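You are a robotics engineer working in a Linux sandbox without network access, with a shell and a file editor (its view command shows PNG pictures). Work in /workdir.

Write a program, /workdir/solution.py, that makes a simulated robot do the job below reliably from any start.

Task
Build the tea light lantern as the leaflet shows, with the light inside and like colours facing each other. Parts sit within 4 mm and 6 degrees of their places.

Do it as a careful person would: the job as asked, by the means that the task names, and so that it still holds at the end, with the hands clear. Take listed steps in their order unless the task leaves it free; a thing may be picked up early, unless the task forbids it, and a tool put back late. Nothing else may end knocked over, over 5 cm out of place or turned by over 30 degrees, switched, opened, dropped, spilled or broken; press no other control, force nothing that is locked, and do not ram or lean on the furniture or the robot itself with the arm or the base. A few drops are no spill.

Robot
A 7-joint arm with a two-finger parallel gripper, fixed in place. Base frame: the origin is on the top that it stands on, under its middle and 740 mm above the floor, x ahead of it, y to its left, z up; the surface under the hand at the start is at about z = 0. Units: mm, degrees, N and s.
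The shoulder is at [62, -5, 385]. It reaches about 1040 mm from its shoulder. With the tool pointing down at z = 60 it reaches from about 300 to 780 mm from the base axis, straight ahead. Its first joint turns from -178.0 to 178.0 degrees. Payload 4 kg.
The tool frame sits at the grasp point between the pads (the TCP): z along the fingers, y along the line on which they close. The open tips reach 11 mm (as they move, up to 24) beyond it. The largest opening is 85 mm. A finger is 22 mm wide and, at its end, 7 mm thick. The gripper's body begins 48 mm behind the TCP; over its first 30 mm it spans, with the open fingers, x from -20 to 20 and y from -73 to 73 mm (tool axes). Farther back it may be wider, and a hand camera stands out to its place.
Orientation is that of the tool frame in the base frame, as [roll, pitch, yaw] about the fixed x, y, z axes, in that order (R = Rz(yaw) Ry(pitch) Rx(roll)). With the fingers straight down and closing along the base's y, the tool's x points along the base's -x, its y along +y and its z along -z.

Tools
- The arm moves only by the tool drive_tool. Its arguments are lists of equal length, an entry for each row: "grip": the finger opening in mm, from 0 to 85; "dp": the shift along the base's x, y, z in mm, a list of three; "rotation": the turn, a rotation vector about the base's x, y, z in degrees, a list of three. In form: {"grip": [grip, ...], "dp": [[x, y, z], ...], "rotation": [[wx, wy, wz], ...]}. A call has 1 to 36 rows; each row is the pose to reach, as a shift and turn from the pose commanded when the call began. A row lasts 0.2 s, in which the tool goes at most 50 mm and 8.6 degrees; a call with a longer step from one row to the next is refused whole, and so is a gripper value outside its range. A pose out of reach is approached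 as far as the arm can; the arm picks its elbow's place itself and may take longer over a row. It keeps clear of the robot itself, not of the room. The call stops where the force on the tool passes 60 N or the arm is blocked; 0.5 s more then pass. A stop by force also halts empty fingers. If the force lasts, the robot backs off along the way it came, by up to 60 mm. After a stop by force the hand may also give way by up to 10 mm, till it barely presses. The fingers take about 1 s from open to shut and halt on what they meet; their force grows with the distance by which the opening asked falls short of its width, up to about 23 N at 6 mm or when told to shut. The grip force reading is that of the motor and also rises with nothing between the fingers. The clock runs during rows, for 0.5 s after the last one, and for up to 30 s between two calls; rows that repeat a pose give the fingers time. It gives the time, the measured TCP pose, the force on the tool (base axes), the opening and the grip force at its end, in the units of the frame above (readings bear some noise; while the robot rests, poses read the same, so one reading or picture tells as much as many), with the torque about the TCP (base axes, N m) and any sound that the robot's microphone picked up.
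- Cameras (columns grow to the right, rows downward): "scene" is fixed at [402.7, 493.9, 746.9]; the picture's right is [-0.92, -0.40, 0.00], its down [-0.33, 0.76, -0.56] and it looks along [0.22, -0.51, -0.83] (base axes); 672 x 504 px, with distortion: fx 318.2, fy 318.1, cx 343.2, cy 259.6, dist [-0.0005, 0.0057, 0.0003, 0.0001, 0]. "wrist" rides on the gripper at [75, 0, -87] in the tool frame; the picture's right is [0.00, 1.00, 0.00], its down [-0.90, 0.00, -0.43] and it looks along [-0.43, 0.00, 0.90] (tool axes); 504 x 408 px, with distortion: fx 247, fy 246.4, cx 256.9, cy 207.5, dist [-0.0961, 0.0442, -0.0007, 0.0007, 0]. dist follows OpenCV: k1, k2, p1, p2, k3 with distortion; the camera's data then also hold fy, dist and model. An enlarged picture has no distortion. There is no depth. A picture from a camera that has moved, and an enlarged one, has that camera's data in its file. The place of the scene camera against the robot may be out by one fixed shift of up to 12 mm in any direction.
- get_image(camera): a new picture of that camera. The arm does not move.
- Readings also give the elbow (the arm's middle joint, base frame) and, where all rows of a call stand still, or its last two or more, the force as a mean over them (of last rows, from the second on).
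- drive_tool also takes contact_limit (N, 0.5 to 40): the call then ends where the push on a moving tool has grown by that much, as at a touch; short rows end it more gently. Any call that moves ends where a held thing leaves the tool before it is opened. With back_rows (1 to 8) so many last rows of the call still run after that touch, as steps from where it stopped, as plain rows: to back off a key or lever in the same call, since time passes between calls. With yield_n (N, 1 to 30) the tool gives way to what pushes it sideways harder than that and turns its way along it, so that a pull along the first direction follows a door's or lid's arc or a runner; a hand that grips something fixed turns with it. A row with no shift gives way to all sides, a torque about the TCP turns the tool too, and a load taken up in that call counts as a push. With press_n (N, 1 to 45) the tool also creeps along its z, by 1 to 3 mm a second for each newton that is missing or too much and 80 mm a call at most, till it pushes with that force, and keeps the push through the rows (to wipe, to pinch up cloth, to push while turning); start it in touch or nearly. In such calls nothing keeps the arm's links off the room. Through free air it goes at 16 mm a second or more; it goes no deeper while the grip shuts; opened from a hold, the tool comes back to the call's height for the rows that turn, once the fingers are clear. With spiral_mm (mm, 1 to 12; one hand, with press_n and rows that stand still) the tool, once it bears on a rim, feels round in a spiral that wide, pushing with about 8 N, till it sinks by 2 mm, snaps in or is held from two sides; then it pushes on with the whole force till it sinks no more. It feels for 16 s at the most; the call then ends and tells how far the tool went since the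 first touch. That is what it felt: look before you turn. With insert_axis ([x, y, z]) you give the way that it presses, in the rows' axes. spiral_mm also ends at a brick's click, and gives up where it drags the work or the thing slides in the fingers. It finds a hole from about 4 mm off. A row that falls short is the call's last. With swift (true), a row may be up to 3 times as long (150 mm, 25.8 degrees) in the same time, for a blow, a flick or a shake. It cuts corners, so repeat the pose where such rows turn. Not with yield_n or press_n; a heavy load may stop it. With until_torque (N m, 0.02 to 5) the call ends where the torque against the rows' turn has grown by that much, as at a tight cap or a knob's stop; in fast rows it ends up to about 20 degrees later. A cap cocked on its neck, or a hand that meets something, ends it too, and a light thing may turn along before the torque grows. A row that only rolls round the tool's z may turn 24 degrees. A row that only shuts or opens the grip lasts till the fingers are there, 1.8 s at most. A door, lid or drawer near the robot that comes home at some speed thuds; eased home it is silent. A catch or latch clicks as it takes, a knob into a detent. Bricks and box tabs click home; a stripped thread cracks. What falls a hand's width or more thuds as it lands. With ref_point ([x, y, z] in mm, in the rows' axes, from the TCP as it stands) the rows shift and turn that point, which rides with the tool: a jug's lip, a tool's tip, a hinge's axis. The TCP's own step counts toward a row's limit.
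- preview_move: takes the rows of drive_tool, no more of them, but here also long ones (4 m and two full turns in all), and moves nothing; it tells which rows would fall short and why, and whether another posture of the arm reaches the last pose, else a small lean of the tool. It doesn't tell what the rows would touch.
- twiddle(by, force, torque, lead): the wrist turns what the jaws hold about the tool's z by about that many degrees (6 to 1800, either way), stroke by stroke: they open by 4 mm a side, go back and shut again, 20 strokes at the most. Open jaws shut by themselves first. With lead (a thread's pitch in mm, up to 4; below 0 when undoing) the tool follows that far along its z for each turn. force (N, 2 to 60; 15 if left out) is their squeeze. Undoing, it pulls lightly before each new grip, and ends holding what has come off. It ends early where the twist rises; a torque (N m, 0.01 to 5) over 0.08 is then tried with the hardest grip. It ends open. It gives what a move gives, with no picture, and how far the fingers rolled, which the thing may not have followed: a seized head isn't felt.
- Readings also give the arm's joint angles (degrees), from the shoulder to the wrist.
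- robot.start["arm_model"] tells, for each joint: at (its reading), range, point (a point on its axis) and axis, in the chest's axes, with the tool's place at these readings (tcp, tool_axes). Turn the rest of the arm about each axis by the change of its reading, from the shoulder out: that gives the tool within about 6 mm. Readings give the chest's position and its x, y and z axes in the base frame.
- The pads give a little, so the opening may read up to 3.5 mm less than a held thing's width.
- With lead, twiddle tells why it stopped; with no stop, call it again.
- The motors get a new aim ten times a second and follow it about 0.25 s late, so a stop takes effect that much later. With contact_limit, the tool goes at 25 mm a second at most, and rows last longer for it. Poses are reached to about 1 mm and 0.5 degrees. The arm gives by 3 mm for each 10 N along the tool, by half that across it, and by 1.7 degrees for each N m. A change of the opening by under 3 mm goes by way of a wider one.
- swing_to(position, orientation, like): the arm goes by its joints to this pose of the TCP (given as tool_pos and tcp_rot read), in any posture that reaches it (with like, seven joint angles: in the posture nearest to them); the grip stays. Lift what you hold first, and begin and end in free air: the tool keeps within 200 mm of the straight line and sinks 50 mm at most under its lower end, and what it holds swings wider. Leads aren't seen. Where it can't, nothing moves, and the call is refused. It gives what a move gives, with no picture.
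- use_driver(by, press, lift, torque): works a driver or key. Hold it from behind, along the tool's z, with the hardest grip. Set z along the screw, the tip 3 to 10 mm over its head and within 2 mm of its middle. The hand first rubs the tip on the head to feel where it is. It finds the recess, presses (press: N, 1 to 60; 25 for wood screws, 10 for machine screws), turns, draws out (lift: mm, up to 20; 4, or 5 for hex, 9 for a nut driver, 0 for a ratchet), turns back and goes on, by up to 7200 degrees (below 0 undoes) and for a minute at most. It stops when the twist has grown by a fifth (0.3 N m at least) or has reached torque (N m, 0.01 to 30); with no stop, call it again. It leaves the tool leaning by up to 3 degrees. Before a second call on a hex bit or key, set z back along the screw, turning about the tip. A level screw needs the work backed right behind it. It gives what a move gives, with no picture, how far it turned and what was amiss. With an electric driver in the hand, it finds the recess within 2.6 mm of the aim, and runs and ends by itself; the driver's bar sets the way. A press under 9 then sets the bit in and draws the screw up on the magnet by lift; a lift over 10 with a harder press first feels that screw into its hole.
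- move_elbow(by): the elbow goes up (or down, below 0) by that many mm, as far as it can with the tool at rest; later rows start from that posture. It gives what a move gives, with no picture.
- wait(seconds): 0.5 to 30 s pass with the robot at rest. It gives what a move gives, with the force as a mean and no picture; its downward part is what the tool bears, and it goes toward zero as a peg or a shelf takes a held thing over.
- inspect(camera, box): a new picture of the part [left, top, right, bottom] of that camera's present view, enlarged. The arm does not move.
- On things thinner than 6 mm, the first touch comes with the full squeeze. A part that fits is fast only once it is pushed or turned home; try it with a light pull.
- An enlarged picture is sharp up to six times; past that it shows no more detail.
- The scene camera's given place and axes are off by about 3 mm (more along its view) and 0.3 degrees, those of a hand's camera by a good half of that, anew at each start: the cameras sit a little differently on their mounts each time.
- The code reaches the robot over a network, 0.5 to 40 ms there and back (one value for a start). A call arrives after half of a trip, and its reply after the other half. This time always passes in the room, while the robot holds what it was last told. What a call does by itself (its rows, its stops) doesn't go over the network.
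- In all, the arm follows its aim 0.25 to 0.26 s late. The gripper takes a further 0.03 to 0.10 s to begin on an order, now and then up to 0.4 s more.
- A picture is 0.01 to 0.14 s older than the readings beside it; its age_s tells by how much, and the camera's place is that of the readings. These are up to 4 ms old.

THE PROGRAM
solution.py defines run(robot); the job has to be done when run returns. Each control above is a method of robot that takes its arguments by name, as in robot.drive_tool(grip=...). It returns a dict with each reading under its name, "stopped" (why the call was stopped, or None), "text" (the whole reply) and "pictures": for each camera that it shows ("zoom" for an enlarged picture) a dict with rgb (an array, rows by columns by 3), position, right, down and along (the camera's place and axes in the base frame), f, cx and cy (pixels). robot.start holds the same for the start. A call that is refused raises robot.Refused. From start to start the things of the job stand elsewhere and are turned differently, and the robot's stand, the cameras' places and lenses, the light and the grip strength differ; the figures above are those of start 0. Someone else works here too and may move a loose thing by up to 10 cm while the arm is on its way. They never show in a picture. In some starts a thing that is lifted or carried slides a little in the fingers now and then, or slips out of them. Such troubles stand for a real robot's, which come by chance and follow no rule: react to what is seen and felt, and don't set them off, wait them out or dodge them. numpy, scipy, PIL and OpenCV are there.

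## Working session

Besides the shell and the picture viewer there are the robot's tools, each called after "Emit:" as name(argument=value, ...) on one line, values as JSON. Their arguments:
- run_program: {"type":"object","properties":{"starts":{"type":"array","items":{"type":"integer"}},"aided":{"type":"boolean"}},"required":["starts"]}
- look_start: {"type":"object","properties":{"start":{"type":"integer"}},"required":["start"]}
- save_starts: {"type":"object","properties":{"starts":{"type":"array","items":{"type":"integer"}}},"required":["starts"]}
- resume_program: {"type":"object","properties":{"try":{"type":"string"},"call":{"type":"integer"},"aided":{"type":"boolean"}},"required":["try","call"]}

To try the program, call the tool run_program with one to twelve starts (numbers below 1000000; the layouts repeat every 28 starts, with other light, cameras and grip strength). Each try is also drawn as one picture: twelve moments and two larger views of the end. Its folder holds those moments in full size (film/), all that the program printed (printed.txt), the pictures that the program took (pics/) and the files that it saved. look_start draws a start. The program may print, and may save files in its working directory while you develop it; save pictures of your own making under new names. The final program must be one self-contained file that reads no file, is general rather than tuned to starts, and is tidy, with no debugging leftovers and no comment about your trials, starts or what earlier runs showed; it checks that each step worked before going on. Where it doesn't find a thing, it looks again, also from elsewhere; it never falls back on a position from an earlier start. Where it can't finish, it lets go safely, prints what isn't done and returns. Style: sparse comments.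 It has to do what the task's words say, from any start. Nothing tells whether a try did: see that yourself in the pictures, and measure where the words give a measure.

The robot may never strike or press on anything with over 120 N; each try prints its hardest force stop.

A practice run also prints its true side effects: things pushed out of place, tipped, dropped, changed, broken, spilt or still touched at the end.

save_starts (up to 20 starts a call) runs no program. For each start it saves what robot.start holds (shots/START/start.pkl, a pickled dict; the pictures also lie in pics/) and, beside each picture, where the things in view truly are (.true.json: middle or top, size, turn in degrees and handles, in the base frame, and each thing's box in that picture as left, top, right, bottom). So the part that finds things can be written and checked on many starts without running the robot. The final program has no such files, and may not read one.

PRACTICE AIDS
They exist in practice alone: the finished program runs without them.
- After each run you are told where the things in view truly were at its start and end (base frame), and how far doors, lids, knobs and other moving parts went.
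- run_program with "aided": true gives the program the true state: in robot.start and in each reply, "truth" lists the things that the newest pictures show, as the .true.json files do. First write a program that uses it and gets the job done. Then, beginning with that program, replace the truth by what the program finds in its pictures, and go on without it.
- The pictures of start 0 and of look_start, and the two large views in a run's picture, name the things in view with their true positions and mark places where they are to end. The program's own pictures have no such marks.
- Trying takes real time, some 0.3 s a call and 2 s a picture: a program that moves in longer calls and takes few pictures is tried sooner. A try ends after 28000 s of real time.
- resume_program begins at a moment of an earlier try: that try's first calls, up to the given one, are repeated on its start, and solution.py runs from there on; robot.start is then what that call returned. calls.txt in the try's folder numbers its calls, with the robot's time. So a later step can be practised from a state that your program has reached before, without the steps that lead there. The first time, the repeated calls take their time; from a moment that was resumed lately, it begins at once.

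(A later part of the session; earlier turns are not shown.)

```bash
cd /workdir; sed -n 1,400p src/e_job.py
```

```text
# ---------------------------------------------------------------- grasps

PITCHES = range(-45, 46, 5)


@dataclass(eq=False)
class Grasp:
    cost: float
    T: np.ndarray  # the tool in the part's frame
    width: float
    opening: float
    shallow: bool = False  # the finger tips have to go right down to what the part lies on


def top_grasps(width, yaws):
    return [Grasp(0.6 * abs(pitch), pose((0, 0, 79), yaw, (0, pitch)) @ FLIP, width, width + 21)
            for yaw in yaws for pitch in PITCHES]


def round_grasps(width, *levels):
    """Grasps of a short cylinder, with the lower corner of the finger tips at one of the levels."""
    return [Grasp(0.6 * abs(pitch) + 6 * (z - levels[0]), pose((0, 0, z), yaw, (0, pitch)) @ FLIP
                  @ pose((-np.clip(0.35 * pitch, -7, 7), 0, -finger_reach(width))), width, width + 23)
            for yaw in range(0, 360, 15) for pitch in PITCHES for z in levels]


def side_grasps(width, sides, places, depths, pitches=range(-60, 61, 15)):
    """Grasps that come in over a side, given as a frame with z outwards and y on the closing line.

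    `places` lie along its x; `depths` of the finger tips' leading corner map to their costs.
    """
    return [Grasp(cost + 0.05 * abs(x), side @ pose((x, 0, -depth), yaw, (0, pitch)) @ FLIP
                  @ pose((-11 * np.sign(pitch), 0, -finger_reach(width))), width, min(width + 14, 85), depth < 6)
            for side in sides for x in places for depth, cost in depths.items() for yaw in (0, 180)
            for pitch in pitches]


def long_sides(distance, yaws):
    """Frames on the sides of an upright part, halfway up, with x down along it."""
    return [pose(yaw=yaw) @ pose((distance, 0, 50), 0, (0, 90)) for yaw in yaws]


def rim_grasps():
    """Grasps across the light from its side."""
    return [Grasp(0.2 * abs(pitch), pose((0, 0, 10), 0, (0, pitch - 90)) @ pose((0, 0, finger_reach(38) - 7), yaw)
                  @ FLIP, 38, 56) for yaw in (0, 180) for pitch in range(-70, 41, 5)]


def variants(yaws, z):
    """Turns about the axis, and end for end about the height z."""
    return np.array([pose((0, 0, z), yaw, (flip, 0)) @ pose((0, 0, -z)) for flip in (0, 180) for yaw in yaws])


@dataclass
class Kind:
    grasps: list
    turns: tuple  # yaws at which it fits its seat
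    entry: float  # how far it goes into its seat
    home: float  # how near its seat it may be let go
    slack: float  # how far it may slide in the fingers
    loose: tuple  # uncertainty of its pose when it stands
    held: tuple  # and when it is held
    variants: np.ndarray  # poses that look alike at first sight
    rescues: list  # grasps for when it has fallen over
    marks: np.ndarray = None  # for the loose parts, which have no rack


LIGHT_KIND = Kind(round_grasps(38, 7, 10), tuple(range(0, 360, 45)), 6, 4, 4, (3, 3, 3, 7, 7, 0.01),
                  (2, 0.4, 3, 1, 5, 0.01), variants([0], 28), rim_grasps(), LIGHT_MARKS)
ROOF_KIND = Kind(round_grasps(20, 33), QUARTERS, 8, 2.5, 5, (3, 3, 1, 1, 1, 3),
                 (2, 0.5, 3, 1, 4, 4), variants([0], 20),
                 side_grasps(10, [pose((-58, 0, 13.6), 0, (0, -90)) @ pose(yaw=90)], (-15, 0, 15), {21: 0},
                             (-20, -10, 0, 10, 20)), ROOF_MARKS)
POST_KIND = Kind(top_grasps(18, QUARTERS), (0,), 17, 2.5, 10, (1.5, 1.5, 1, 1, 1, 1.5),
                 (1, 0.4, 12, 0.4, 2, 0.5), variants(range(0, 360, 45), 50),
                 side_grasps(18, long_sides(9, QUARTERS), (-38, -25, -10, 10, 35), {15.5: 0, 10: 15}))
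PANEL_KIND = Kind(top_grasps(5, (0, 180)), (0, 180), 100, 2.5, 10, (2, 1.5, 1, 1.5, 0.5, 1),
                  (1.5, 0.4, 14, 0.4, 2.5, 0.4), variants([0], 52),
                  side_grasps(74, long_sides(2.5, (90, 270)), (-36, -22, 0, 30), {5.3: 20, 10: 8, 15: 0},
                              range(-90, 91, 10))
                  + side_grasps(5, long_sides(37, (0, 180)), (-35, -15, 10, 35), {16: 12, 30: 0})
                  + side_grasps(5, [pose((0, 0, 99)), FLIP], (-22, 0, 22), {16: 12, 30: 0}))


def grip_frame(T):
    """At the TCP, with y along the closing line and x level."""
    x = unit(np.cross(T[:3, 1], (0, 0, 1)))
    F = T.copy()
    F[:3, 0], F[:3, 2] = x, np.cross(x, T[:3, 1])
    return F


def drawn_back(T, distance):
    """A tool pose moved upwards, square to the closing line."""
    return shifted(T, distance * grip_frame(T)[:3, 2])


# ---------------------------------------------------------------- the job

GROUND = [(-900, 900, -600, 600, -50, 0), (-320, 320, -165, 115, -50, 8)]
RACKS = [(110, 299, 15, 45, 0, 27.7), (-285, -115, -9, 79, 0, 29.7)]
WALL = (-900, 900, -600, -415, 0, 1500)
LEAFLET = pose((0, -192, 0), 0, (31, 0)), (-330, 330, -60, 0, 0, 315)
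RING = [(pose(yaw=yaw), (20, 25, -6, 6, 32, 38)) for yaw in range(0, 360, 30)]
FREE_SPOTS = [(u, -90, 8) for u in (-240, -150, 150, 240)] + [(u, 190, 0) for u in (-160, 0, 160)]
PALM = (-20, 10, -45, 45, -90, -52)
CLOSE = 72  # half the width of a close look
HOPS = 1.6 * np.array([(0, 0), (0, 0), (0, 1), (0, -1), (1, 0), (-1, 0), (0, 2), (0, -2), (1, 1), (-1, -1), (1, -1),
                       (-1, 1), (0, 3), (0, -3)])


@dataclass(eq=False)
class Part:
    name: str
    kind: Kind
    shape: Shape
    T: np.ndarray = None
    slot: np.ndarray = None  # in its rack
    seat: np.ndarray = None  # on the plinth
    done: bool = False
    handled: bool = False
    failed: list = field(default_factory=list)  # grasps that came to nothing
    shoves: list = field(default_factory=list)  # directions in which it was pushed

    def middle(self):
        return apply(self.T, self.shape.middle())

    def racked(self):
        return self.slot is not None

    def setbacks(self, grasp):
        return 25 * max(0, sum(max(apart(grasp.T, other.T)) < 18 for other in self.failed) - 1)


@dataclass(eq=False)
class Plan:
    cost: float
    grasp: Grasp = None
    goal: np.ndarray = None
    entry: float = 0


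def picking_strain(T, grasp):
    cost = grasp.cost + strain(T @ grasp.T)
    return cost + strain(drawn_back(T @ grasp.T, 85)) if cost < np.inf else cost


def placing_strain(grasp, to):
    cost = to.cost + strain(to.goal @ grasp.T)
    return cost + strain(raised(to.goal @ grasp.T, to.entry + 40)) if cost < np.inf else cost


class Workspace:
    """What stands where, and what the hand can do there."""

    def __init__(self):
        self.kit = self.plinth = None
        self.parts = []

    def neighbours(self, part):
        return [other for other in self.parts if other is not part and other.T is not None]

    def ground(self):
        return [(self.kit, box) for box in GROUND]

    def leaflet(self):
        return [(self.kit @ LEAFLET[0], LEAFLET[1])]

    def solids(self, but=None):
        if self.kit is None:
            return STAND
        return (STAND + self.leaflet() + [(self.kit, box) for box in RACKS + [WALL]]
                + [(self.plinth, box) for box in PLINTH.hull]
                + [(part.T, box) for part in self.neighbours(but) for box in part.shape.hull])

    def cover(self, but=None):
        """What may hide a part's edges."""
        return ([(self.kit, box) for box in RACKS] + [(self.plinth, box) for box in PLINTH.boxes]
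                + [(part.T, box) for part in self.neighbours(but) for box in part.shape.boxes])

    def twins(self, part):
        return [other for other in self.neighbours(part) if other.shape.tone == part.shape.tone]

    def lookalikes(self, part):
        return (self.leaflet() + [(self.plinth @ T, box) for T, box in RING if part.shape.tone == GOLD]
                + [(other.T, box) for other in self.twins(part) for box in other.shape.hull])

    def seats(self, part, seat):
        return [Plan(0, None, self.plinth @ seat @ pose(yaw=turn), part.kind.entry) for turn in part.kind.turns]

    def stands(self, part):
        """Where a fallen part can be stood up: in the rack, in its socket any way round or high in its grooves."""
        seat, post = self.plinth @ part.seat, part.kind is POST_KIND
        turns = [pose(yaw=turn) for turn in (QUARTERS if post else part.kind.turns)]
        others = [(other.T, box) for other in self.neighbours(part) for box in other.shape.hull]
        slots = [other.slot for other in self.parts if other.kind is part.kind
                 and clearance(apply(other.slot, box_points(part.shape.hull, 10)), others) > 5]
        goals = [Plan(40, None, base @ turn, 17 if post else 22) for base in slots + [seat] * post for turn in turns]
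        if not post:
            goals += [Plan(0.5 * z, None, raised(seat @ turn, z), 100 - z) for z in (30, 45) for turn in turns]
        return goals

    def rests(self, part):
        """Poses in which a part may have come to stand after it left the fingers."""
        goals = self.seats(part, part.seat) + (self.stands(part) if part.racked() else [])
        return [to.goal for to in goals]

    def nearest_seat(self, part):
        return min((to.goal for to in self.seats(part, part.seat)), key=lambda T: apart(T, part.T)[1])

    def free_places(self, part):
        """Level frames with room for a lying part."""
        half, solids = max(45, part.shape.bounds[1]), self.solids(part)
        room = box_points([(-60, 60, -half, half, 0, 20)], 15)
        frames = [pose(spot, bearing(pose(spot) @ FLIP) + turn)
                  for spot in apply(self.kit, FREE_SPOTS) for turn in range(0, 360, 45)]
        return [F for F in frames if clearance(apply(F, room), solids) > 10]

    def tips(self, part):
        """Tilted poses from which the light or the roof sinks onto its base."""
        return [Plan(tilt, None, part.shape.resting(F, tilt)) for F in self.free_places(part) for tilt in (20, 30, 40)]

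    def beds(self, part, onward):
        """Places to lay a fallen part, costed by how easy it is to go `onward` from there."""
        tilt, rolls = (90, (0, 90)) if part.racked() else (lean(part.T), (0,))
        goals = []
        for F, roll in itertools.product(self.free_places(part), rolls):
            cost = onward(part.shape.resting(F, tilt, roll))
            on_edge = part.kind is PANEL_KIND and roll == 0
            slopes = (0, 40, -40) if part.racked() and not on_edge else (0,)
            goals += [Plan(cost + abs(slope) + 20 * on_edge, None, part.shape.resting(F, tilt + slope, roll + turn))
                      for slope in slopes for turn in (0, 180)[:len(rolls)] if cost < 300]
        return goals

    def route(self, ways, opening, part, in_hand, margin):
        """The first of some ways that is clear for the hand and the part in it, if any."""
        points, solids = hand_points(round(opening)), self.solids(part)
        if part:
            box = np.array(part.shape.bounds) - (0, 0, 0, 0, 12, 0)
            points, solids = np.vstack([points, apply(in_hand, box_points([box], 15))]), solids + self.ground()
        return next((way for way in ways if is_clear(way, points, solids, margin)), None)

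    def crowding(self, T, opening, solids):
        """Cost of the hand's nearness to things; its finger tips may just touch what is under them."""
        points = hand_points(opening, 6)
        tips = points[:, 2] > finger_reach(opening) - 12
        points = apply(T, points) + np.outer(tips, (0, 0, 3))
        room = clearance(points, solids, 12)
        return 0.3 * (12 - room) ** 2 + 60 * max(0, 2.5 - clearance(points, self.ground(), room))

    def plan(self, part):
        """The grasp and goal that leave the arm most at ease and the hand most room."""
        kind, solids = part.kind, self.solids(part)

        def picking(T, grasp):
            palm = hand_points(grasp.opening, 6)
            palm = apply(grasp.T, palm[palm[:, 2] < -46])
            return (60 * (1 - clearance(palm, [(np.eye(4), box) for box in part.shape.hull], 1))
                    + max(self.crowding(drawn_back(T @ grasp.T, d), gap, solids)
                          for d, gap in ((0, grasp.width), (0, grasp.opening), (30, grasp.opening))))

        @functools.cache
        def placing(grasp, goals):
            best = Plan(np.inf)
            for cost, to in sorted(((placing_strain(grasp, to), to) for to in goals), key=first):
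                if cost < best.cost:
                    cost += self.crowding(to.goal @ grasp.T, grasp.opening, solids)
                    best = min(best, Plan(cost, grasp, to.goal, to.entry), key=lambda plan: plan.cost)
            return best

        def easiest(T, grasps, goals, base, best):
            costs = [(base + picking_strain(T, grasp) + (part.setbacks(grasp) if T is part.T else 0), grasp)
                     for grasp in grasps]
            for cost, grasp in sorted(costs, key=first):
                if cost < best.cost and cost + placing(grasp, goals).cost < best.cost:
                    plan = placing(grasp, goals)
                    plan = replace(plan, cost=cost + plan.cost + picking(T, grasp))
                    if plan.cost < best.cost and (T is not part.T or passable(plan)):
                        best = plan
            return best

        def passable(plan):
            ends = [to_coords(T @ plan.grasp.T) for T in (raised(part.T, 45), raised(plan.goal, plan.entry + 28))]
            return self.route(plain_ways(*ends), plan.grasp.width, part, inv(plan.grasp.T), 8)

        seats = self.seats(part, part.seat)
        best = easiest(part.T, kind.grasps, tuple(seats), 0, Plan(np.inf))
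        if best.cost > 100 and (part.racked() or lean(part.T) > 45):
            uprights = tuple(seats + self.stands(part) if part.racked() else self.tips(part))
            best = easiest(part.T, kind.rescues, uprights, 100, best)
            if best.cost > 200:
                beds = self.beds(part, lambda T: easiest(T, kind.rescues, uprights, 0, Plan(300)).cost)
                best = easiest(part.T, kind.rescues, tuple(beds), 170, best)
        return best

    def way_out(self, part):
        """Where to set the shut finger tips behind a part, and the direction that pushes it into the open."""
        solids, options = self.solids(part), []
        body = apply(part.T, box_points([grown(part.shape.bounds, -1.5)], 6))
        low = np.r_[part.middle()[:2], min(body[:, 2].min(), 12)]
        around = solids + [(T, box) for T, box in self.ground() if box[5] > low[2] + 2]
        for way in np.c_[circle(1, 16), np.zeros(16)]:
            swept = np.vstack([body + k * way for k in range(10, 71, 15)])
            cost = (150 * sum(way @ old > 0.9 for old in part.shoves) - 20 * clearance(swept, around, 0)
                    + 3 * (80 - clearance(np.array([low + 70 * way]), around, 80)))
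            rear = body[np.argmin(body @ way + 3 * abs(np.cross(body - part.middle(), way)[:, 2]))]
            for yaw, tilt in itertools.product(range(0, 360, 30), (-25, -10, 0, 10, 25)):
                T = pose(rear - 18 * way, yaw, (0, tilt)) @ pose((0, 0, finger_reach(0) - 2)) @ FLIP
                options.append((cost + strain(T) + strain(shifted(T, 90 * way)) + abs(tilt), T, way))
        best = np.inf, None, None
        for cost, T, way in sorted(options, key=first):
            if cost < best[0]:
                cost += sum(self.crowding(shifted(T, k * way), 0, solids) * weight
                            for k, weight in ((0, 2), (30, 1), (60, 0.5), (90, 0.2)))
                best = min(best, (cost, T, way), key=first)
        return best[1:]

    def assign(self, parts, seats):
        """Shares out the seats so that the arm is most at ease."""
        if len(parts) > 1:
            costs = np.array([[min(picking_strain(part.T, grasp) + placing_strain(grasp, to)
                                   for grasp in part.kind.grasps for to in self.seats(part, seat))
                               for seat in seats] for part in parts])
            order = min(itertools.permutations(range(len(seats))), key=lambda order: np.trace(costs[:, order]))
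            seats = [seats[k] for k in order]
        for part, seat in zip(parts, seats):
            part.seat = seat


class Job(Workspace):
    def __init__(self, robot):
        super().__init__()
        self.robot, self.arm = robot, Arm(robot)
        self.eye = View(robot.start["pictures"]["wrist"])
        self.camera = inv(self.arm.T) @ self.eye.given
        self.mount = np.zeros(6)
        self.held = self.grasp = self.in_hand = None
        self.upset = False  # something fell, and may have hit what was built

    # -------------------------------------------- moving

    def go(self, T):
        """Takes the hand, and what it holds, over everything to a pose; False if it didn't get there."""
        arm = self.arm
        for _ in range(3):
            if not self.held:
                arm.unwind()
            load = max(arm.opening, arm.gap), self.held, self.in_hand
            routes = (self.route(ways(arm.coords(), to_coords(T)), *load, margin)
                      for ways, margin in ((plain_ways, 12), (plain_ways, 8), (detours, 8), (plain_ways, 4)))
            route = next(filter(None, routes), None)
            if route and arm.travel(route):
                return True
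            if not route or self.held and not self.holding():
                break
            arm.slide((0, 0, 40))
        return False

    def hover(self, spot, distance, yaw, aside=0):
        """Points the open hand at a spot from above, as nearly at this yaw as is easy."""
        radial, solids, options = bearing(pose(spot) @ FLIP), self.solids(), []
        for tilt, turn in itertools.product(range(-45, 46, 15), range(-180, 180, 45)):
            T = pose(spot, radial, (0, tilt)) @ pose(yaw=yaw + turn - radial) @ pose((aside, 0, distance)) @ FLIP
            if strain(T) < np.inf and clearance(apply(T, hand_points(85)), solids, 30) > 25:
                options.append((strain(T) + abs(tilt) + 20 * abs(np.sin(np.radians(turn))) + abs(turn) / 40, T))
        there = bool(options) and self.go(min(options, key=first)[1])
        if there and self.arm.opening < 85:
            self.arm.grip(85)
        return there

    # -------------------------------------------- looking

    def view(self, points=None):
        """A picture of the hand's camera, enlarged round some points."""
        arm, size = self.arm, self.eye.size
        if points is None:
            picture = self.robot.get_image(camera="wrist")["pictures"]["wrist"]
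        else:
            uv = self.eye.project(points, arm.T @ self.camera)
            half = size / 2 * np.clip((np.ptp(uv, axis=0) / size).max(), 1 / 6, 1)
            middle = np.clip((uv.min(0) + uv.max(0)) / 2, half, size - half)
            box = np.r_[middle - half, middle + half].tolist()
            picture = self.robot.inspect(camera="wrist", box=box)["pictures"]["zoom"]
        return View(picture, self.mount, [(arm.T, box) for box in finger_boxes(arm.gap) + [PALM]])

    def scene(self):
        return View(self.robot.get_image(camera="scene")["pictures"]["scene"])

    def plinth_view(self):
        return self.view(apply(self.plinth, np.c_[oblong(68), [PLINTH_TOP] * 4]))

    def see(self, part, guess, widen=1):
        """Measures a resting part near a guess; False if it isn't there."""
        view = self.view(apply(guess, part.shape.corners(10 * widen)))
        T, found = locate([view], part.shape, guess, widen * np.array(part.kind.loose), others=self.cover(part))
        if found < 0.6:
            return False
        part.T = pose(T[:3, 3], heading(T)) if part.kind is LIGHT_KIND and lean(T) < 5 else T
```

```bash
cd /workdir; sed -n 400,770p src/e_job.py; cat src/z_debug.py src/exp2.py lb.sh
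```

```text
        part.T = pose(T[:3, 3], heading(T)) if part.kind is LIGHT_KIND and lean(T) < 5 else T
        return True

    def see_plinth(self):
        """The plinth has some play in its holder."""
        others = [(part.T, box) for part in self.neighbours(None) for box in part.shape.boxes]
        T, found = locate([self.plinth_view()], PLINTH, self.plinth, (0.7, 0.7, 0.1, 0.02, 0.02, 0.5), None, others, 1)
        if found > 0.5:
            self.plinth = T

    def find_kit(self):
        arm = self.arm
        start = arm.coords()
        side = np.sign(start[3] - bearing(arm.T))
        for twist in (100, 0, -100):
            here, high = arm.coords(), np.r_[start[:2], 380]
            arm.travel([here, np.r_[high, here[3:]], np.r_[high, bearing(arm.T) + side * twist, 0, 0]])
            for look in (self.scene, self.view):
                for score, guess in scan(look(), KIT_MARKS, (300, 0), 650, 5, range(0, 360, 5), 2):
                    self.kit = self.plinth = guess
                    if score > 1.7 and self.hover(guess[:3, 3], 350, heading(guess) + 90) and self.confirm_kit():
                        return
        self.kit = self.plinth = None
        raise Failure("the plinth was not found")

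    def confirm_kit(self):
        self.plinth = scan(self.view(), KIT_MARKS, self.kit[:3, 3], 45, 3, range(0, 360, 3), 1)[0][1]
        self.plinth, found = locate([self.plinth_view()], PLINTH, self.plinth, (4, 4, 2, 0.1, 0.1, 2.5))
        self.kit = self.plinth = pose(self.plinth[:3, 3] * (1, 1, 0), heading(self.plinth))
        return found > 0.6

    def calibrate(self):
        """Finds the plinth and the camera's mount together, from pictures taken all round."""
        views = [self.plinth_view()]
        centre = pose(self.kit[:3, 3], bearing(self.kit @ FLIP))
        for x, y, z, turn, tilt in ((100, 0, 230, 90, 0), (-130, 0, 230, 90, 0), (0, 0, 130, 90, 0),
                                    (-60, 0, 190, 30, -15), (60, 0, 190, -30, 15), (0, 0, 130, -90, 0)):
            T = centre @ pose((x, y, z), turn, (0, tilt)) @ FLIP
            if strain(T) < np.inf and self.go(T):
                views.append(self.plinth_view())
        sigma = np.array([5, 5, 0.15, 0.1, 0.1, 2, 2, 2, 2, 0.3, 0.3, 0.3])
        d, _, found, _ = refine(views, PLINTH, self.kit, self.kit, sigma, np.zeros(12),
                                reaches=(5, 4, 3, 2, 1, 0.5, 0.3, 0.3))
        if found < 0.7:
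            raise Failure("the plinth could not be measured")
        T = self.kit @ nudge(d[:6])
        self.kit = self.plinth = pose(T[:3, 3], heading(T))
        self.mount = d[6:]

    def read_panels(self, panels):
        """Tells the red panels from the blue ones by their top edges."""
        tops = np.array([apply(part.T, [(x, 0, 99) for x in range(-30, 31, 5)]) for part in panels])
        for turn in (90, 0, 45):
            self.hover(tops.mean((0, 1)), 200, heading(self.kit) + turn)
            view = self.view(np.vstack([apply(part.T, part.shape.corners(5)) for part in panels]))
            found = sample(view.tones, view.project(tops)).mean(1)
            redness = found[:, RED] - found[:, BLUE]
            if sum(redness > 0.25) == sum(redness < -0.25) == 2:
                for part, red in zip(panels, redness > 0):
                    part.name, part.shape = ("red panel", PANELS[RED]) if red else ("blue panel", PANELS[BLUE])
                return
        raise Failure("two red and two blue panels were not found")

    def best_guess(self, part, views, guesses):
        """Of several rough poses of a part, the one that fits the pictures; None if none does."""
        sigma = np.array([6, 6, 6, 10, 10, 0.01 if part.kind is LIGHT_KIND else 10])
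        T, found = best_variant(views, part.shape, guesses, sigma, self.cover(part) + self.ground())
        if not part.racked() and lean(T) > 45:  # turn it about its axis so that its x points most downwards
            step = 1 if part.kind is LIGHT_KIND else 90
            T = T @ pose(yaw=step * round(np.degrees(np.arctan2(-T[2, 1], -T[2, 0])) / step))
        return T if found > 0.6 else None

    def overturned(self, part, views, spot, half):
        """The pose of the light or the roof, if it rests round a spot with its gold out of sight."""
        guesses = []
        for view in views:
            if part.kind is LIGHT_KIND:
                (_, F), = scan(view, LIGHT_MARKS, spot, half, 3, [0], 1, self.solids(part))
                rests = [(F, 0)] + [(F @ pose(yaw=yaw), tilt) for yaw in range(0, 360, 45) for tilt in (90, 133)]
            else:
                hits = [(*scan(view, underside_marks(tilt), spot, half, 3, range(0, 360, 4), 1)[0], tilt)
                        for tilt in (130, 145, 160, 180)]
                rests = [(F, tilt) for _, F, tilt in sorted(hits, key=first)[-3:]]
            guesses += [part.shape.resting(raised(F, 6), tilt) for F, tilt in rests]
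        return self.best_guess(part, views, guesses)

    def survey(self, part, spot, half):
        """Looks at a spot from three sides; returns the pictures and rough poses of the part."""
        radial, views = bearing(pose(spot) @ FLIP), []
        side = np.sign(self.arm.coords()[3] - bearing(self.arm.T)) or 1
        for turn in (100, 0, -100):
            if self.hover(spot, 120 + half, radial + side * turn, 45):
                views.append(self.view(spot + box_points([block(half, -30, 40)], 500)))
        if len(views) < 2:
            return [], []
        T = None if part.racked() else self.overturned(part, views, spot, half)
        return views, match_skin(views, part.shape, spot, half, self.lookalikes(part)) if T is None else [T]

    def identify(self, part, spot, half=CLOSE):
        """Measures a part that may stand, lie or lean any way round, within `half` of a spot."""
        middle = part.shape.middle()
        views, rough = self.survey(part, spot, half)
        if rough and (half > CLOSE or norm(apply(rough[0], middle) - spot) > 30):
            spot = apply(rough[0], middle)
            views, rough = self.survey(part, spot, CLOSE)
        guesses = [T @ variant for T in rough for variant in part.kind.variants]
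        if part.handled and views:
            guesses += [T for T in self.rests(part) if norm((apply(T, middle) - spot)[:2]) < 50]
        T = self.best_guess(part, views, guesses) if guesses else None
        if T is not None:
            part.T = T
        return T is not None

    def spot_upright(self, part, spot, distance):
        """Finds the light or the roof where it stands on the board or the table."""
        return (self.hover(spot, distance, heading(self.kit) + 90)
                and any(self.see(part, guess, 1.5) for guess in self.guesses(part, self.view(), spot, 3))
                and (lean(part.T) < 5 or self.identify(part, part.middle())))

    def guesses(self, part, view, spot, count):
        yaws, z = ([0], 4) if part.kind is LIGHT_KIND else (range(0, 90, 4), 8)
        return [raised(T, z) for _, T in scan(view, part.kind.marks, spot, 500, 3, yaws, count, self.solids(part))]

    def lookouts(self, part):
        """Places to look at for a part, the likeliest first."""
        if part.T is not None:
            yield part.T[:3, 3] * (1, 1, 0), 260
        yield self.kit[:3, 3], 350
        if not part.racked():
            for guess in self.guesses(part, self.scene(), self.kit[:3, 3], 2):
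                yield guess[:3, 3], 260
        for spot in ((250, 0, 0), (-250, 0, 0), (0, 220, 0), (0, -90, 0)):
            yield apply(self.kit, spot), 300

    def search(self, part):
        """Looks for a part, first as it is likeliest to rest and then every other way."""
        def upright(spot, distance):
            return not part.racked() and self.spot_upright(part, spot, distance)

        def fallen(spot, _):
            return self.identify(part, spot, 120 if part.kind is LIGHT_KIND else 200)

        def beside(other):
            return self.identify(part, np.minimum(other.middle(), (np.inf, np.inf, 70)))

        if part.handled and beside(part):
            return
        for ways in [(fallen, upright)] if part.handled else [(upright,), (fallen,)]:
            if any(way(*place) for place in self.lookouts(part) for way in ways):
                return
        if not any(beside(other) for other in self.twins(part)):
            raise Failure(f"the {part.name} was not found")

    # -------------------------------------------- handling

    def approach(self, part):
        """Brings the open fingers round a part; returns the plan for it."""
        arm = self.arm
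        for _ in range(10):
            plan, planned = self.plan(part), part.T
            if plan.cost + 40 * len(part.failed) > 450 + 100 * len(part.shoves) and lean(part.T) > 45:
                self.shove(part)
                continue
            if plan.grasp is None:
                raise Failure(f"the {part.name} is out of reach")
            grasp = plan.grasp
            arm.opening = grasp.opening
            if self.go(drawn_back(planned @ grasp.T, 85)):
                arm.lift_elbow()
                if not self.see(part, planned):
                    self.search(part)
                elif max(apart(planned, part.T)) < 8 and self.descend(part, grasp):
                    return plan
            part.failed.append(grasp)
        raise Failure(f"the fingers did not get round the {part.name}")

    def shove(self, part):
        """Pushes a fallen part that the fingers can't get round into the open."""
        arm, (T, way) = self.arm, self.way_out(part)
        if T is None:
            raise Failure(f"the {part.name} is out of reach")
        part.shoves.append(way)
        arm.opening = 0
        if self.go(raised(T, 45)) and arm.servo(raised(T, 45), 1):
            if not arm.slide((0, 0, -47), 3, contact_limit=3):
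                arm.slide((0, 0, 1))
            arm.slide(90 * way, 3, contact_limit=4)
            arm.slide((0, 0, 60) - 5 * way, 15)
            part.T, part.handled, part.failed, self.upset = shifted(part.T, 50 * way), True, [], True
            self.search(part)

    def descend(self, part, grasp):
        arm, up = self.arm, grip_frame(part.T @ grasp.T)[:3, 2]
        if (arm.servo(drawn_back(part.T @ grasp.T, 50), 0.6, contact_limit=5)
                and arm.slide(-47 * up, 5, contact_limit=5) and (self.see(part, part.T) or grasp in part.kind.rescues)
                and apart(arm.T, part.T @ grasp.T)[0] < 7 and arm.servo(part.T @ grasp.T, 0.7, contact_limit=5)):
            if grasp.shallow:  # feel the ground; the tips move forwards as the fingers shut
                advance = (finger_reach(grasp.width) - finger_reach(grasp.opening)) * -(arm.T[:3, 2] @ up)
                arm.slide(-(advance + 3) * up, 1, contact_limit=3)
                arm.slide((advance - 0.3) * up)
            return True
        arm.slide(60 * up)
        return False

    def holding(self):
        return self.arm.opening + 2.5 < self.arm.gap < self.grasp.width + 3

    def gauge(self):
        """Measures how the part sits in the fingers; False if it has gone."""
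        arm, part = self.arm, self.held
        guess = arm.T @ self.in_hand
        if not self.holding():
            return False
        view = self.view(apply(guess, part.shape.corners(8, 2 * part.kind.slack)))
        for sigma in (part.kind.held, np.add(part.kind.held, (3, 0, 0, 1, 10, 1))):
            T, found = locate([view], part.shape, guess, sigma, grip_frame(arm.T), self.cover(part))
            if found > 0.6:
                self.in_hand = inv(arm.T) @ T
                break
        return True

    def take(self, part, grasp):
        """Grips and lifts a part; False if it did not come up well held."""
        arm = self.arm
        arm.grip(max(grasp.width - 8, 0))
        off = inv(part.T @ grasp.T) @ arm.T
        gripped = inv(grasp.T @ nudge(np.r_[off[:3, 3], rotvec(off)] * (1, 0, 1, 0, 1, 0)))
        self.held, self.grasp, self.in_hand, part.handled = part, grasp, gripped, True
        if grasp.shallow:
            arm.slide((0, 0, 3), 0.7)
        free = self.holding() and arm.slide((0, 0, 45), 5, contact_limit=15)
        return self.gauge() and free and apart(self.in_hand, gripped, part.shape.middle())[0] < part.kind.slack

    def lower(self, goal, entry):
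        """Feels the held part home, lifting and shifting it when it lands on a rim."""
        arm = self.arm

        def left():
            return (arm.T @ self.in_hand)[2, 3] - goal[2, 3]

        for hop in HOPS if entry else HOPS[:1]:
            above = raised(goal @ pose(np.r_[hop, 0]), entry + 4)
            if arm.servo(above @ inv(self.in_hand), 0.35, self.in_hand[:3, 3], contact_limit=5):
                if arm.slide((0, 0, -min(left() + 2, 12)), 1.5, contact_limit=4) and entry > 8:
                    arm.slide((0, 0, -left() - 2), 5, contact_limit=7)
            for force in (7, 10, 14, None):
                if not self.gauge():
                    return False
                if left() < (self.held.kind.home if entry else 12):
                    return True
                if force is None or left() > entry - 2 and force > 7:
                    break
                arm.slide((0, 0, -left() - 2), 2 if left() < 20 else 4, contact_limit=force)
            arm.slide((0, 0, entry + 5 - left()), 8)
            if not self.gauge():
                return False
        return False

    def carry(self, goal, entry):
        """Takes the held part to a place and sets it in there."""
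        here = self.arm.T @ self.in_hand
        over = norm((here - goal)[:2, 3]) < 12 and apart(here, goal)[1] < 15
        return ((over or self.go(raised(goal, entry + 28) @ inv(self.in_hand)))
                and self.gauge() and self.lower(goal, entry))

    def release(self):
        arm, part = self.arm, self.held
        part.T, self.held = arm.T @ self.in_hand, None
        arm.grip(min(self.grasp.width + 16, 85))
        arm.line(drawn_back(arm.aim, 80), 30)

    def put_back(self):
        """Returns the held part to where it was taken from; False if it has fallen."""
        part = self.held
        if self.holding() and not self.carry(part.T, 17 * part.racked()) and self.holding():
            self.arm.slide((0, 0, -250), 4, contact_limit=4)
        kept = self.holding()
        self.release()
        return kept

    def seated(self, part, in_view):
        """Measures whether a part sits in its place."""
        if in_view:
            self.see_plinth()
        if not (in_view and self.see(part, self.nearest_seat(part))):
            self.search(part)
        goal = self.nearest_seat(part)
        off = part.middle() - apply(goal, part.shape.middle())
        turn = lean(part.T) if part.kind is LIGHT_KIND else apart(part.T, goal)[1]
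        part.done = norm(off[:2]) < 3 and off[2] < 5.5 and turn < 3.5
        if part.done:
            part.T = goal
        return part.done

    def fit(self, part):
        for _ in range(14):
            plan = self.approach(part)
            placed = self.take(part, plan.grasp) and self.carry(plan.goal, plan.entry)
            if placed:
                self.release()
                part.failed.clear()
            else:
                part.failed.append(plan.grasp)
                if self.put_back():
                    continue
                self.upset = True
            if self.seated(part, placed and plan.grasp in part.kind.grasps):
                return
        raise Failure(f"the {part.name} would not go in")

    def review(self):
        """Looks over what is built, and puts right what has been shifted."""
        self.upset = False
        for part in self.parts:
            if part.done and self.hover(self.kit[:3, 3], 300, heading(self.kit) + 90, -40):
                if not self.seated(part, True):
                    self.fit(part)

    def build(self):
        self.find_kit()
        posts = [Part("post", POST_KIND, POST, self.kit @ pose((*slot, 28))) for slot in POST_SLOTS]
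        panels = [Part("panel", PANEL_KIND, PANELS[RED], self.kit @ pose((*slot, 8), 90)) for slot in PANEL_SLOTS]
        light, roof = Part("tea light", LIGHT_KIND, LIGHT), Part("roof", ROOF_KIND, ROOF)
        self.parts = [light, *posts, *panels, roof]
        rough = self.kit
        self.calibrate()
        for part in posts + panels:
            part.T = part.slot = self.kit @ inv(rough) @ part.T
        self.read_panels(panels)
        self.search(roof)
        self.search(light)

        def seats(x, y, *turns):
            return [pose(yaw=turn) @ pose((x, y, PLINTH_TOP)) for turn in turns]

        stages = [([light], seats(0, 0, 0)),
                  (posts, seats(-SPACING, -SPACING, *QUARTERS)),
                  ([part for part in panels if part.shape.tone == RED], seats(0, -SPACING, 0, 180)),
                  ([part for part in panels if part.shape.tone == BLUE], seats(0, -SPACING, 90, 270)),
                  ([roof], [pose((0, 0, PLINTH_TOP + 100 - ROOF_KIND.entry))])]
        for parts, places in stages:
            self.assign(parts, places)
            while parts:
                if self.upset or roof in parts:
                    self.review()
                part = min(parts, key=lambda part: self.plan(part).cost) if len(parts) > 1 else parts[0]
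                self.fit(part)
                parts = [other for other in parts if other is not part]

    def leave(self):
        """Sets down what is still held and takes the hand clear."""
        if self.held:
            self.put_back()
        self.arm.slide((0, 0, max(0, 280 - self.arm.T[2, 3])))


def run(robot):
    job = Job(robot)
    try:
        job.build()
        print("The lantern is built.")
    except (Failure, robot.Refused) as problem:
        missing = ", ".join(part.name for part in job.parts if not part.done) or "all parts"
        print(f"Stopped: {problem}. Not in place: {missing}.")
    with contextlib.suppress(robot.Refused):
        job.leave()


import pickle, sys, time as _time
np.set_printoptions(precision=2, suppress=True, linewidth=220)
REC = []; LAST = {}
_print = print; _LOG = []
def print(*a): _LOG.append(' '.join(map(str, a)))
def _things(o):
    t = o.get('truth')
    return t['things'] if isinstance(t, dict) else t
class _Spy:
    def __init__(s, r): s._r = r; s.start = r.start; s.Refused = r.Refused
    def __getattr__(s, n):
        f = getattr(s._r, n)
        def g(**k):
            o = f(**k)
            if n in ('inspect', 'get_image'): LAST['truth'] = _things(o)
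            if 'time' in o: LAST['time'] = o['time']
            LAST['calls'] = LAST.get('calls', 0) + 1
            return o
        return g
_drive = Arm.drive
def _d(s, poses, **k):
    r = _drive(s, poses, **k); o = s.reply
    print('    %.1f' % o['time'], sys._getframe(1).f_code.co_name, s.aim[:3, 3], 'err', s.T[:3, 3] - s.aim[:3, 3], 'F', o.get('mean force', o['contact_force']), 'g', o['finger_gap'], k.get('contact_limit', ''), np.round(o['joint angles']).astype(int), 'el', np.round(o['elbow']).astype(int), ('STOP ' + o['stopped'][:60]) if o['stopped'] else '' if r else 'SHORT', [l for l in o['text'].split('\n') if l[:5] in ('heard', 'out o')] or '')
    return r
Arm.drive = _d
_NAMES = {id(PLINTH): 'plinth', id(LIGHT): 'tea light', id(POST): 'post', id(ROOF): 'roof', id(PANELS[RED]): 'red', id(PANELS[BLUE]): 'blue'}
def _note(tag, views, shape, guess, T, q, **more):
    name = _NAMES[id(shape)]
    mid = (0, 0, 23 if name == 'plinth' else sum(shape.bounds[4:]) / 2); c = apply(T, mid)
    L = [t for t in LAST.get('truth') or [] if name in t['name']]
    t = min(L, key=lambda t: norm(t['centre'] - c)) if L else None
    print('  @%d' % len(REC), LAST.get('time'), name, tag, 'q %.2f' % q, c, 'K', apply(inv(JOB.kit), c).round(), 'yaw %.1f tilt %.1f' % (heading(T), lean(T)), 'moved', c - apply(guess, mid), *(('ERR', c - t['centre'], t['yaw'], t['tilt']) if t else ()))
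    REC.append(dict(tag=name + ' ' + tag, pics=[v.lens for v in views], screens=[v.screens for v in views], mount=JOB.mount, name=name, guess=guess, T=T, q=q, truth=t, kit=JOB.kit, **more))
_locate = locate
def locate(views, shape, guess, sigma, pivot=None, others=(), tries=5):
    T, q = _locate(views, shape, guess, sigma, pivot, others, tries)
    _note(sys._getframe(1).f_code.co_name + '<' + sys._getframe(2).f_code.co_name, views, shape, guess, T, q, sigma=sigma, pivot=pivot, others=others)
    return T, q
_skin = match_skin
def match_skin(views, shape, spot, half, lookalikes):
    L = _skin(views, shape, spot, half, lookalikes)
    _note('skin%d' % half, views, shape, pose(spot), (L + [pose(spot)])[0], len(L) / 10, spot=spot, half=half, lookalikes=lookalikes)
    return L
_variant = best_variant
def best_variant(views, shape, guesses, sigma, others):
    T, q = _variant(views, shape, guesses, sigma, others)
    _note('variant', views, shape, guesses[0], T, q, sigma=sigma, others=others, guesses=guesses)
    return T, q
def _wrap(name):
    f = getattr(Job, name)
    def g(s, *a, **k):
        if name != 'plan': print('#', name, *[x.name for x in a if isinstance(x, Part)], LAST.get('time'), 'call', LAST.get('calls'))
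        r = f(s, *a, **k)
        if isinstance(r, (bool, np.bool_)) and not r: print('# FALSE', name + '/' + (s.held.name if s.held else ''))
        if name == 'plan' and r.grasp and sys._getframe(1).f_code.co_name == 'approach':
            p = a[0]; X = inv(s.kit) @ r.goal
            print('# PLAN %.0f' % r.cost, 'std' if r.grasp in p.kind.grasps else 'w%d%s' % (r.grasp.width, 's' * r.grasp.shallow), r.grasp.T[:3, 3].round(), 'lean %.0f>%.0f' % (lean(p.T @ r.grasp.T @ FLIP), lean(r.goal @ r.grasp.T @ FLIP)), 'goal', apply(X, p.shape.middle()).round(), X[:3, 2].round(1), 'entry', r.entry)
            REC.append(dict(tag='plan', pics=[], kit=s.kit, plinth=s.plinth, parts=[(q.name, q.T, q.slot, q.seat, q is p) for q in s.parts]))
        if name == 'calibrate': print('# kit', s.kit[:3, 3], heading(s.kit), s.mount)
        return r
    setattr(Job, name, g)
for _n in 'find_kit confirm_kit calibrate read_panels search plan shove descend take carry lower put_back seated fit review leave'.split(): _wrap(_n)
_go = Job.go
def _g(s, T):
    r = _go(s, T)
    if not r: print('# FALSE go')
    return r
Job.go = _g
_init = Job.__init__
def _i(s, robot):
    global JOB
    JOB = s; _init(s, robot)
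Job.__init__ = _i
_run = run
def run(robot):
    try: _run(_Spy(robot))
    finally:
        for r in REC: r['pics'] = [dict(p, rgb=cv2.imencode('.png', p['rgb'])[1]) for p in r['pics']]
        pickle.dump(REC, open('rec.pkl', 'wb')); open('log.txt', 'w').write('\n'.join(_LOG) + '\n')
        _print(*[l for l in _LOG if l[:3] in ('The', 'Sto', '!!!')], 'FALSE:', *[l[8:] for l in _LOG if l[:7] == '# FALSE'])

ODDS = dict(post=0, red=0, blue=0, tea=0, roof=0)
#ODDS
DICE = np.random.default_rng(int(_time.time() * 1000) % 100000)
_carry = Job.carry
def carry(s, goal, entry):
    arm, part = s.arm, s.held
    if not hasattr(part, 'tried') and DICE.random() < ODDS[part.name.split()[0]] and LAST.get('drops', 0) < MOST:
        LAST['drops'] = LAST.get('drops', 0) + 1
        def travel(route):
            del arm.travel
            poses = steps(route); k = int(DICE.uniform(0.15, 0.95) * len(poses))
            if ODDS.get('zone'):
                k = DICE.choice([i for i, T in enumerate(poses) if i > 0 and -140 < apply(inv(s.kit), T[:3, 3])[0] < -50] or [k])
            arm.lift_elbow()
            if k > 6: arm.drive(poses[:k - 5]); arm.lift_elbow(); poses = poses[k - 5:]; k = 5
            rows = poses[:k + 2]; b = arm.aim
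            arm.read(arm.robot.drive_tool(grip=[float(arm.opening)] * k + [s.grasp.width + 5.0] * (len(rows) - k), dp=[(T[:3, 3] - b[:3, 3]).tolist() for T in rows], rotation=[rotvec(T[:3, :3] @ b[:3, :3].T).tolist() for T in rows]))
            arm.aim = rows[-1].copy(); arm.yaw = to_coords(arm.aim, arm.yaw)[3]
            shut = arm.opening; arm.grip(s.grasp.width + 5.0); arm.grip(shut)
            print('!!! dropped', part.name, 'at', apply(inv(s.kit), poses[min(k, len(poses) - 1)][:3, 3]).round(), LAST['time'])
            return False
        if ODDS.get('edge') and not part.racked():
            a = DICE.uniform(0, 2 * np.pi) if part.kind is LIGHT_KIND else np.radians(DICE.uniform(205, 260)); d = np.array([np.cos(a), np.sin(a), 0]); d *= (DICE.uniform(60, 66) if part.kind is LIGHT_KIND else DICE.uniform(55, 80)) / abs(d).max()
            s.go(shifted(raised(goal, 45), s.kit[:3, :3] @ d) @ inv(s.in_hand))
            shut = arm.opening; arm.grip(s.grasp.width + 12.0); arm.grip(shut); part.tried = True
            print('!!! dropped', part.name, 'at', d.round(), LAST['time']); return False
        arm.travel = travel
    part.tried = True
    return _carry(s, goal, entry)
Job.carry = carry
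_approach = Job.approach
def approach(s, part):
    if ODDS.get('drag') and lean(part.T) > 45 and not hasattr(part, 'dragged'):
        part.dragged = True; s.shove(part)
    return _approach(s, part)
Job.approach = approach
_review = Job.review
def review(s):
    arm = s.arm
    if ODDS.get('flip') and not LAST.get('flipped'):
        LAST['flipped'] = 1
        arm.slide((0, 0, 420 - arm.T[2, 3])); j = arm.reply['joint angles']
        arm.read(s.robot.swing_to(position=arm.reply['tool_pos'], orientation=arm.reply['tcp_rot'], like=[*j[:4], wrap(j[4] + 180), -j[5], wrap(j[6] + 180)]))
        arm.aim = arm.T.copy(); print('!!! flipped', j, arm.reply['joint angles'], arm.reply['time']); arm.slide((0, 0, -150))
    return _review(s)
Job.review = review
sh lg.sh $1 $2 $3 | grep -E 'PLAN|shove|FALSE|!!!|variant|skin|search|q 0\.[0-5]|Stopped' | grep -v plinth | sed 's/moved \[[^]]*\]//; s/ \[[^]]*\] K / K /' | cut -c1-170
```

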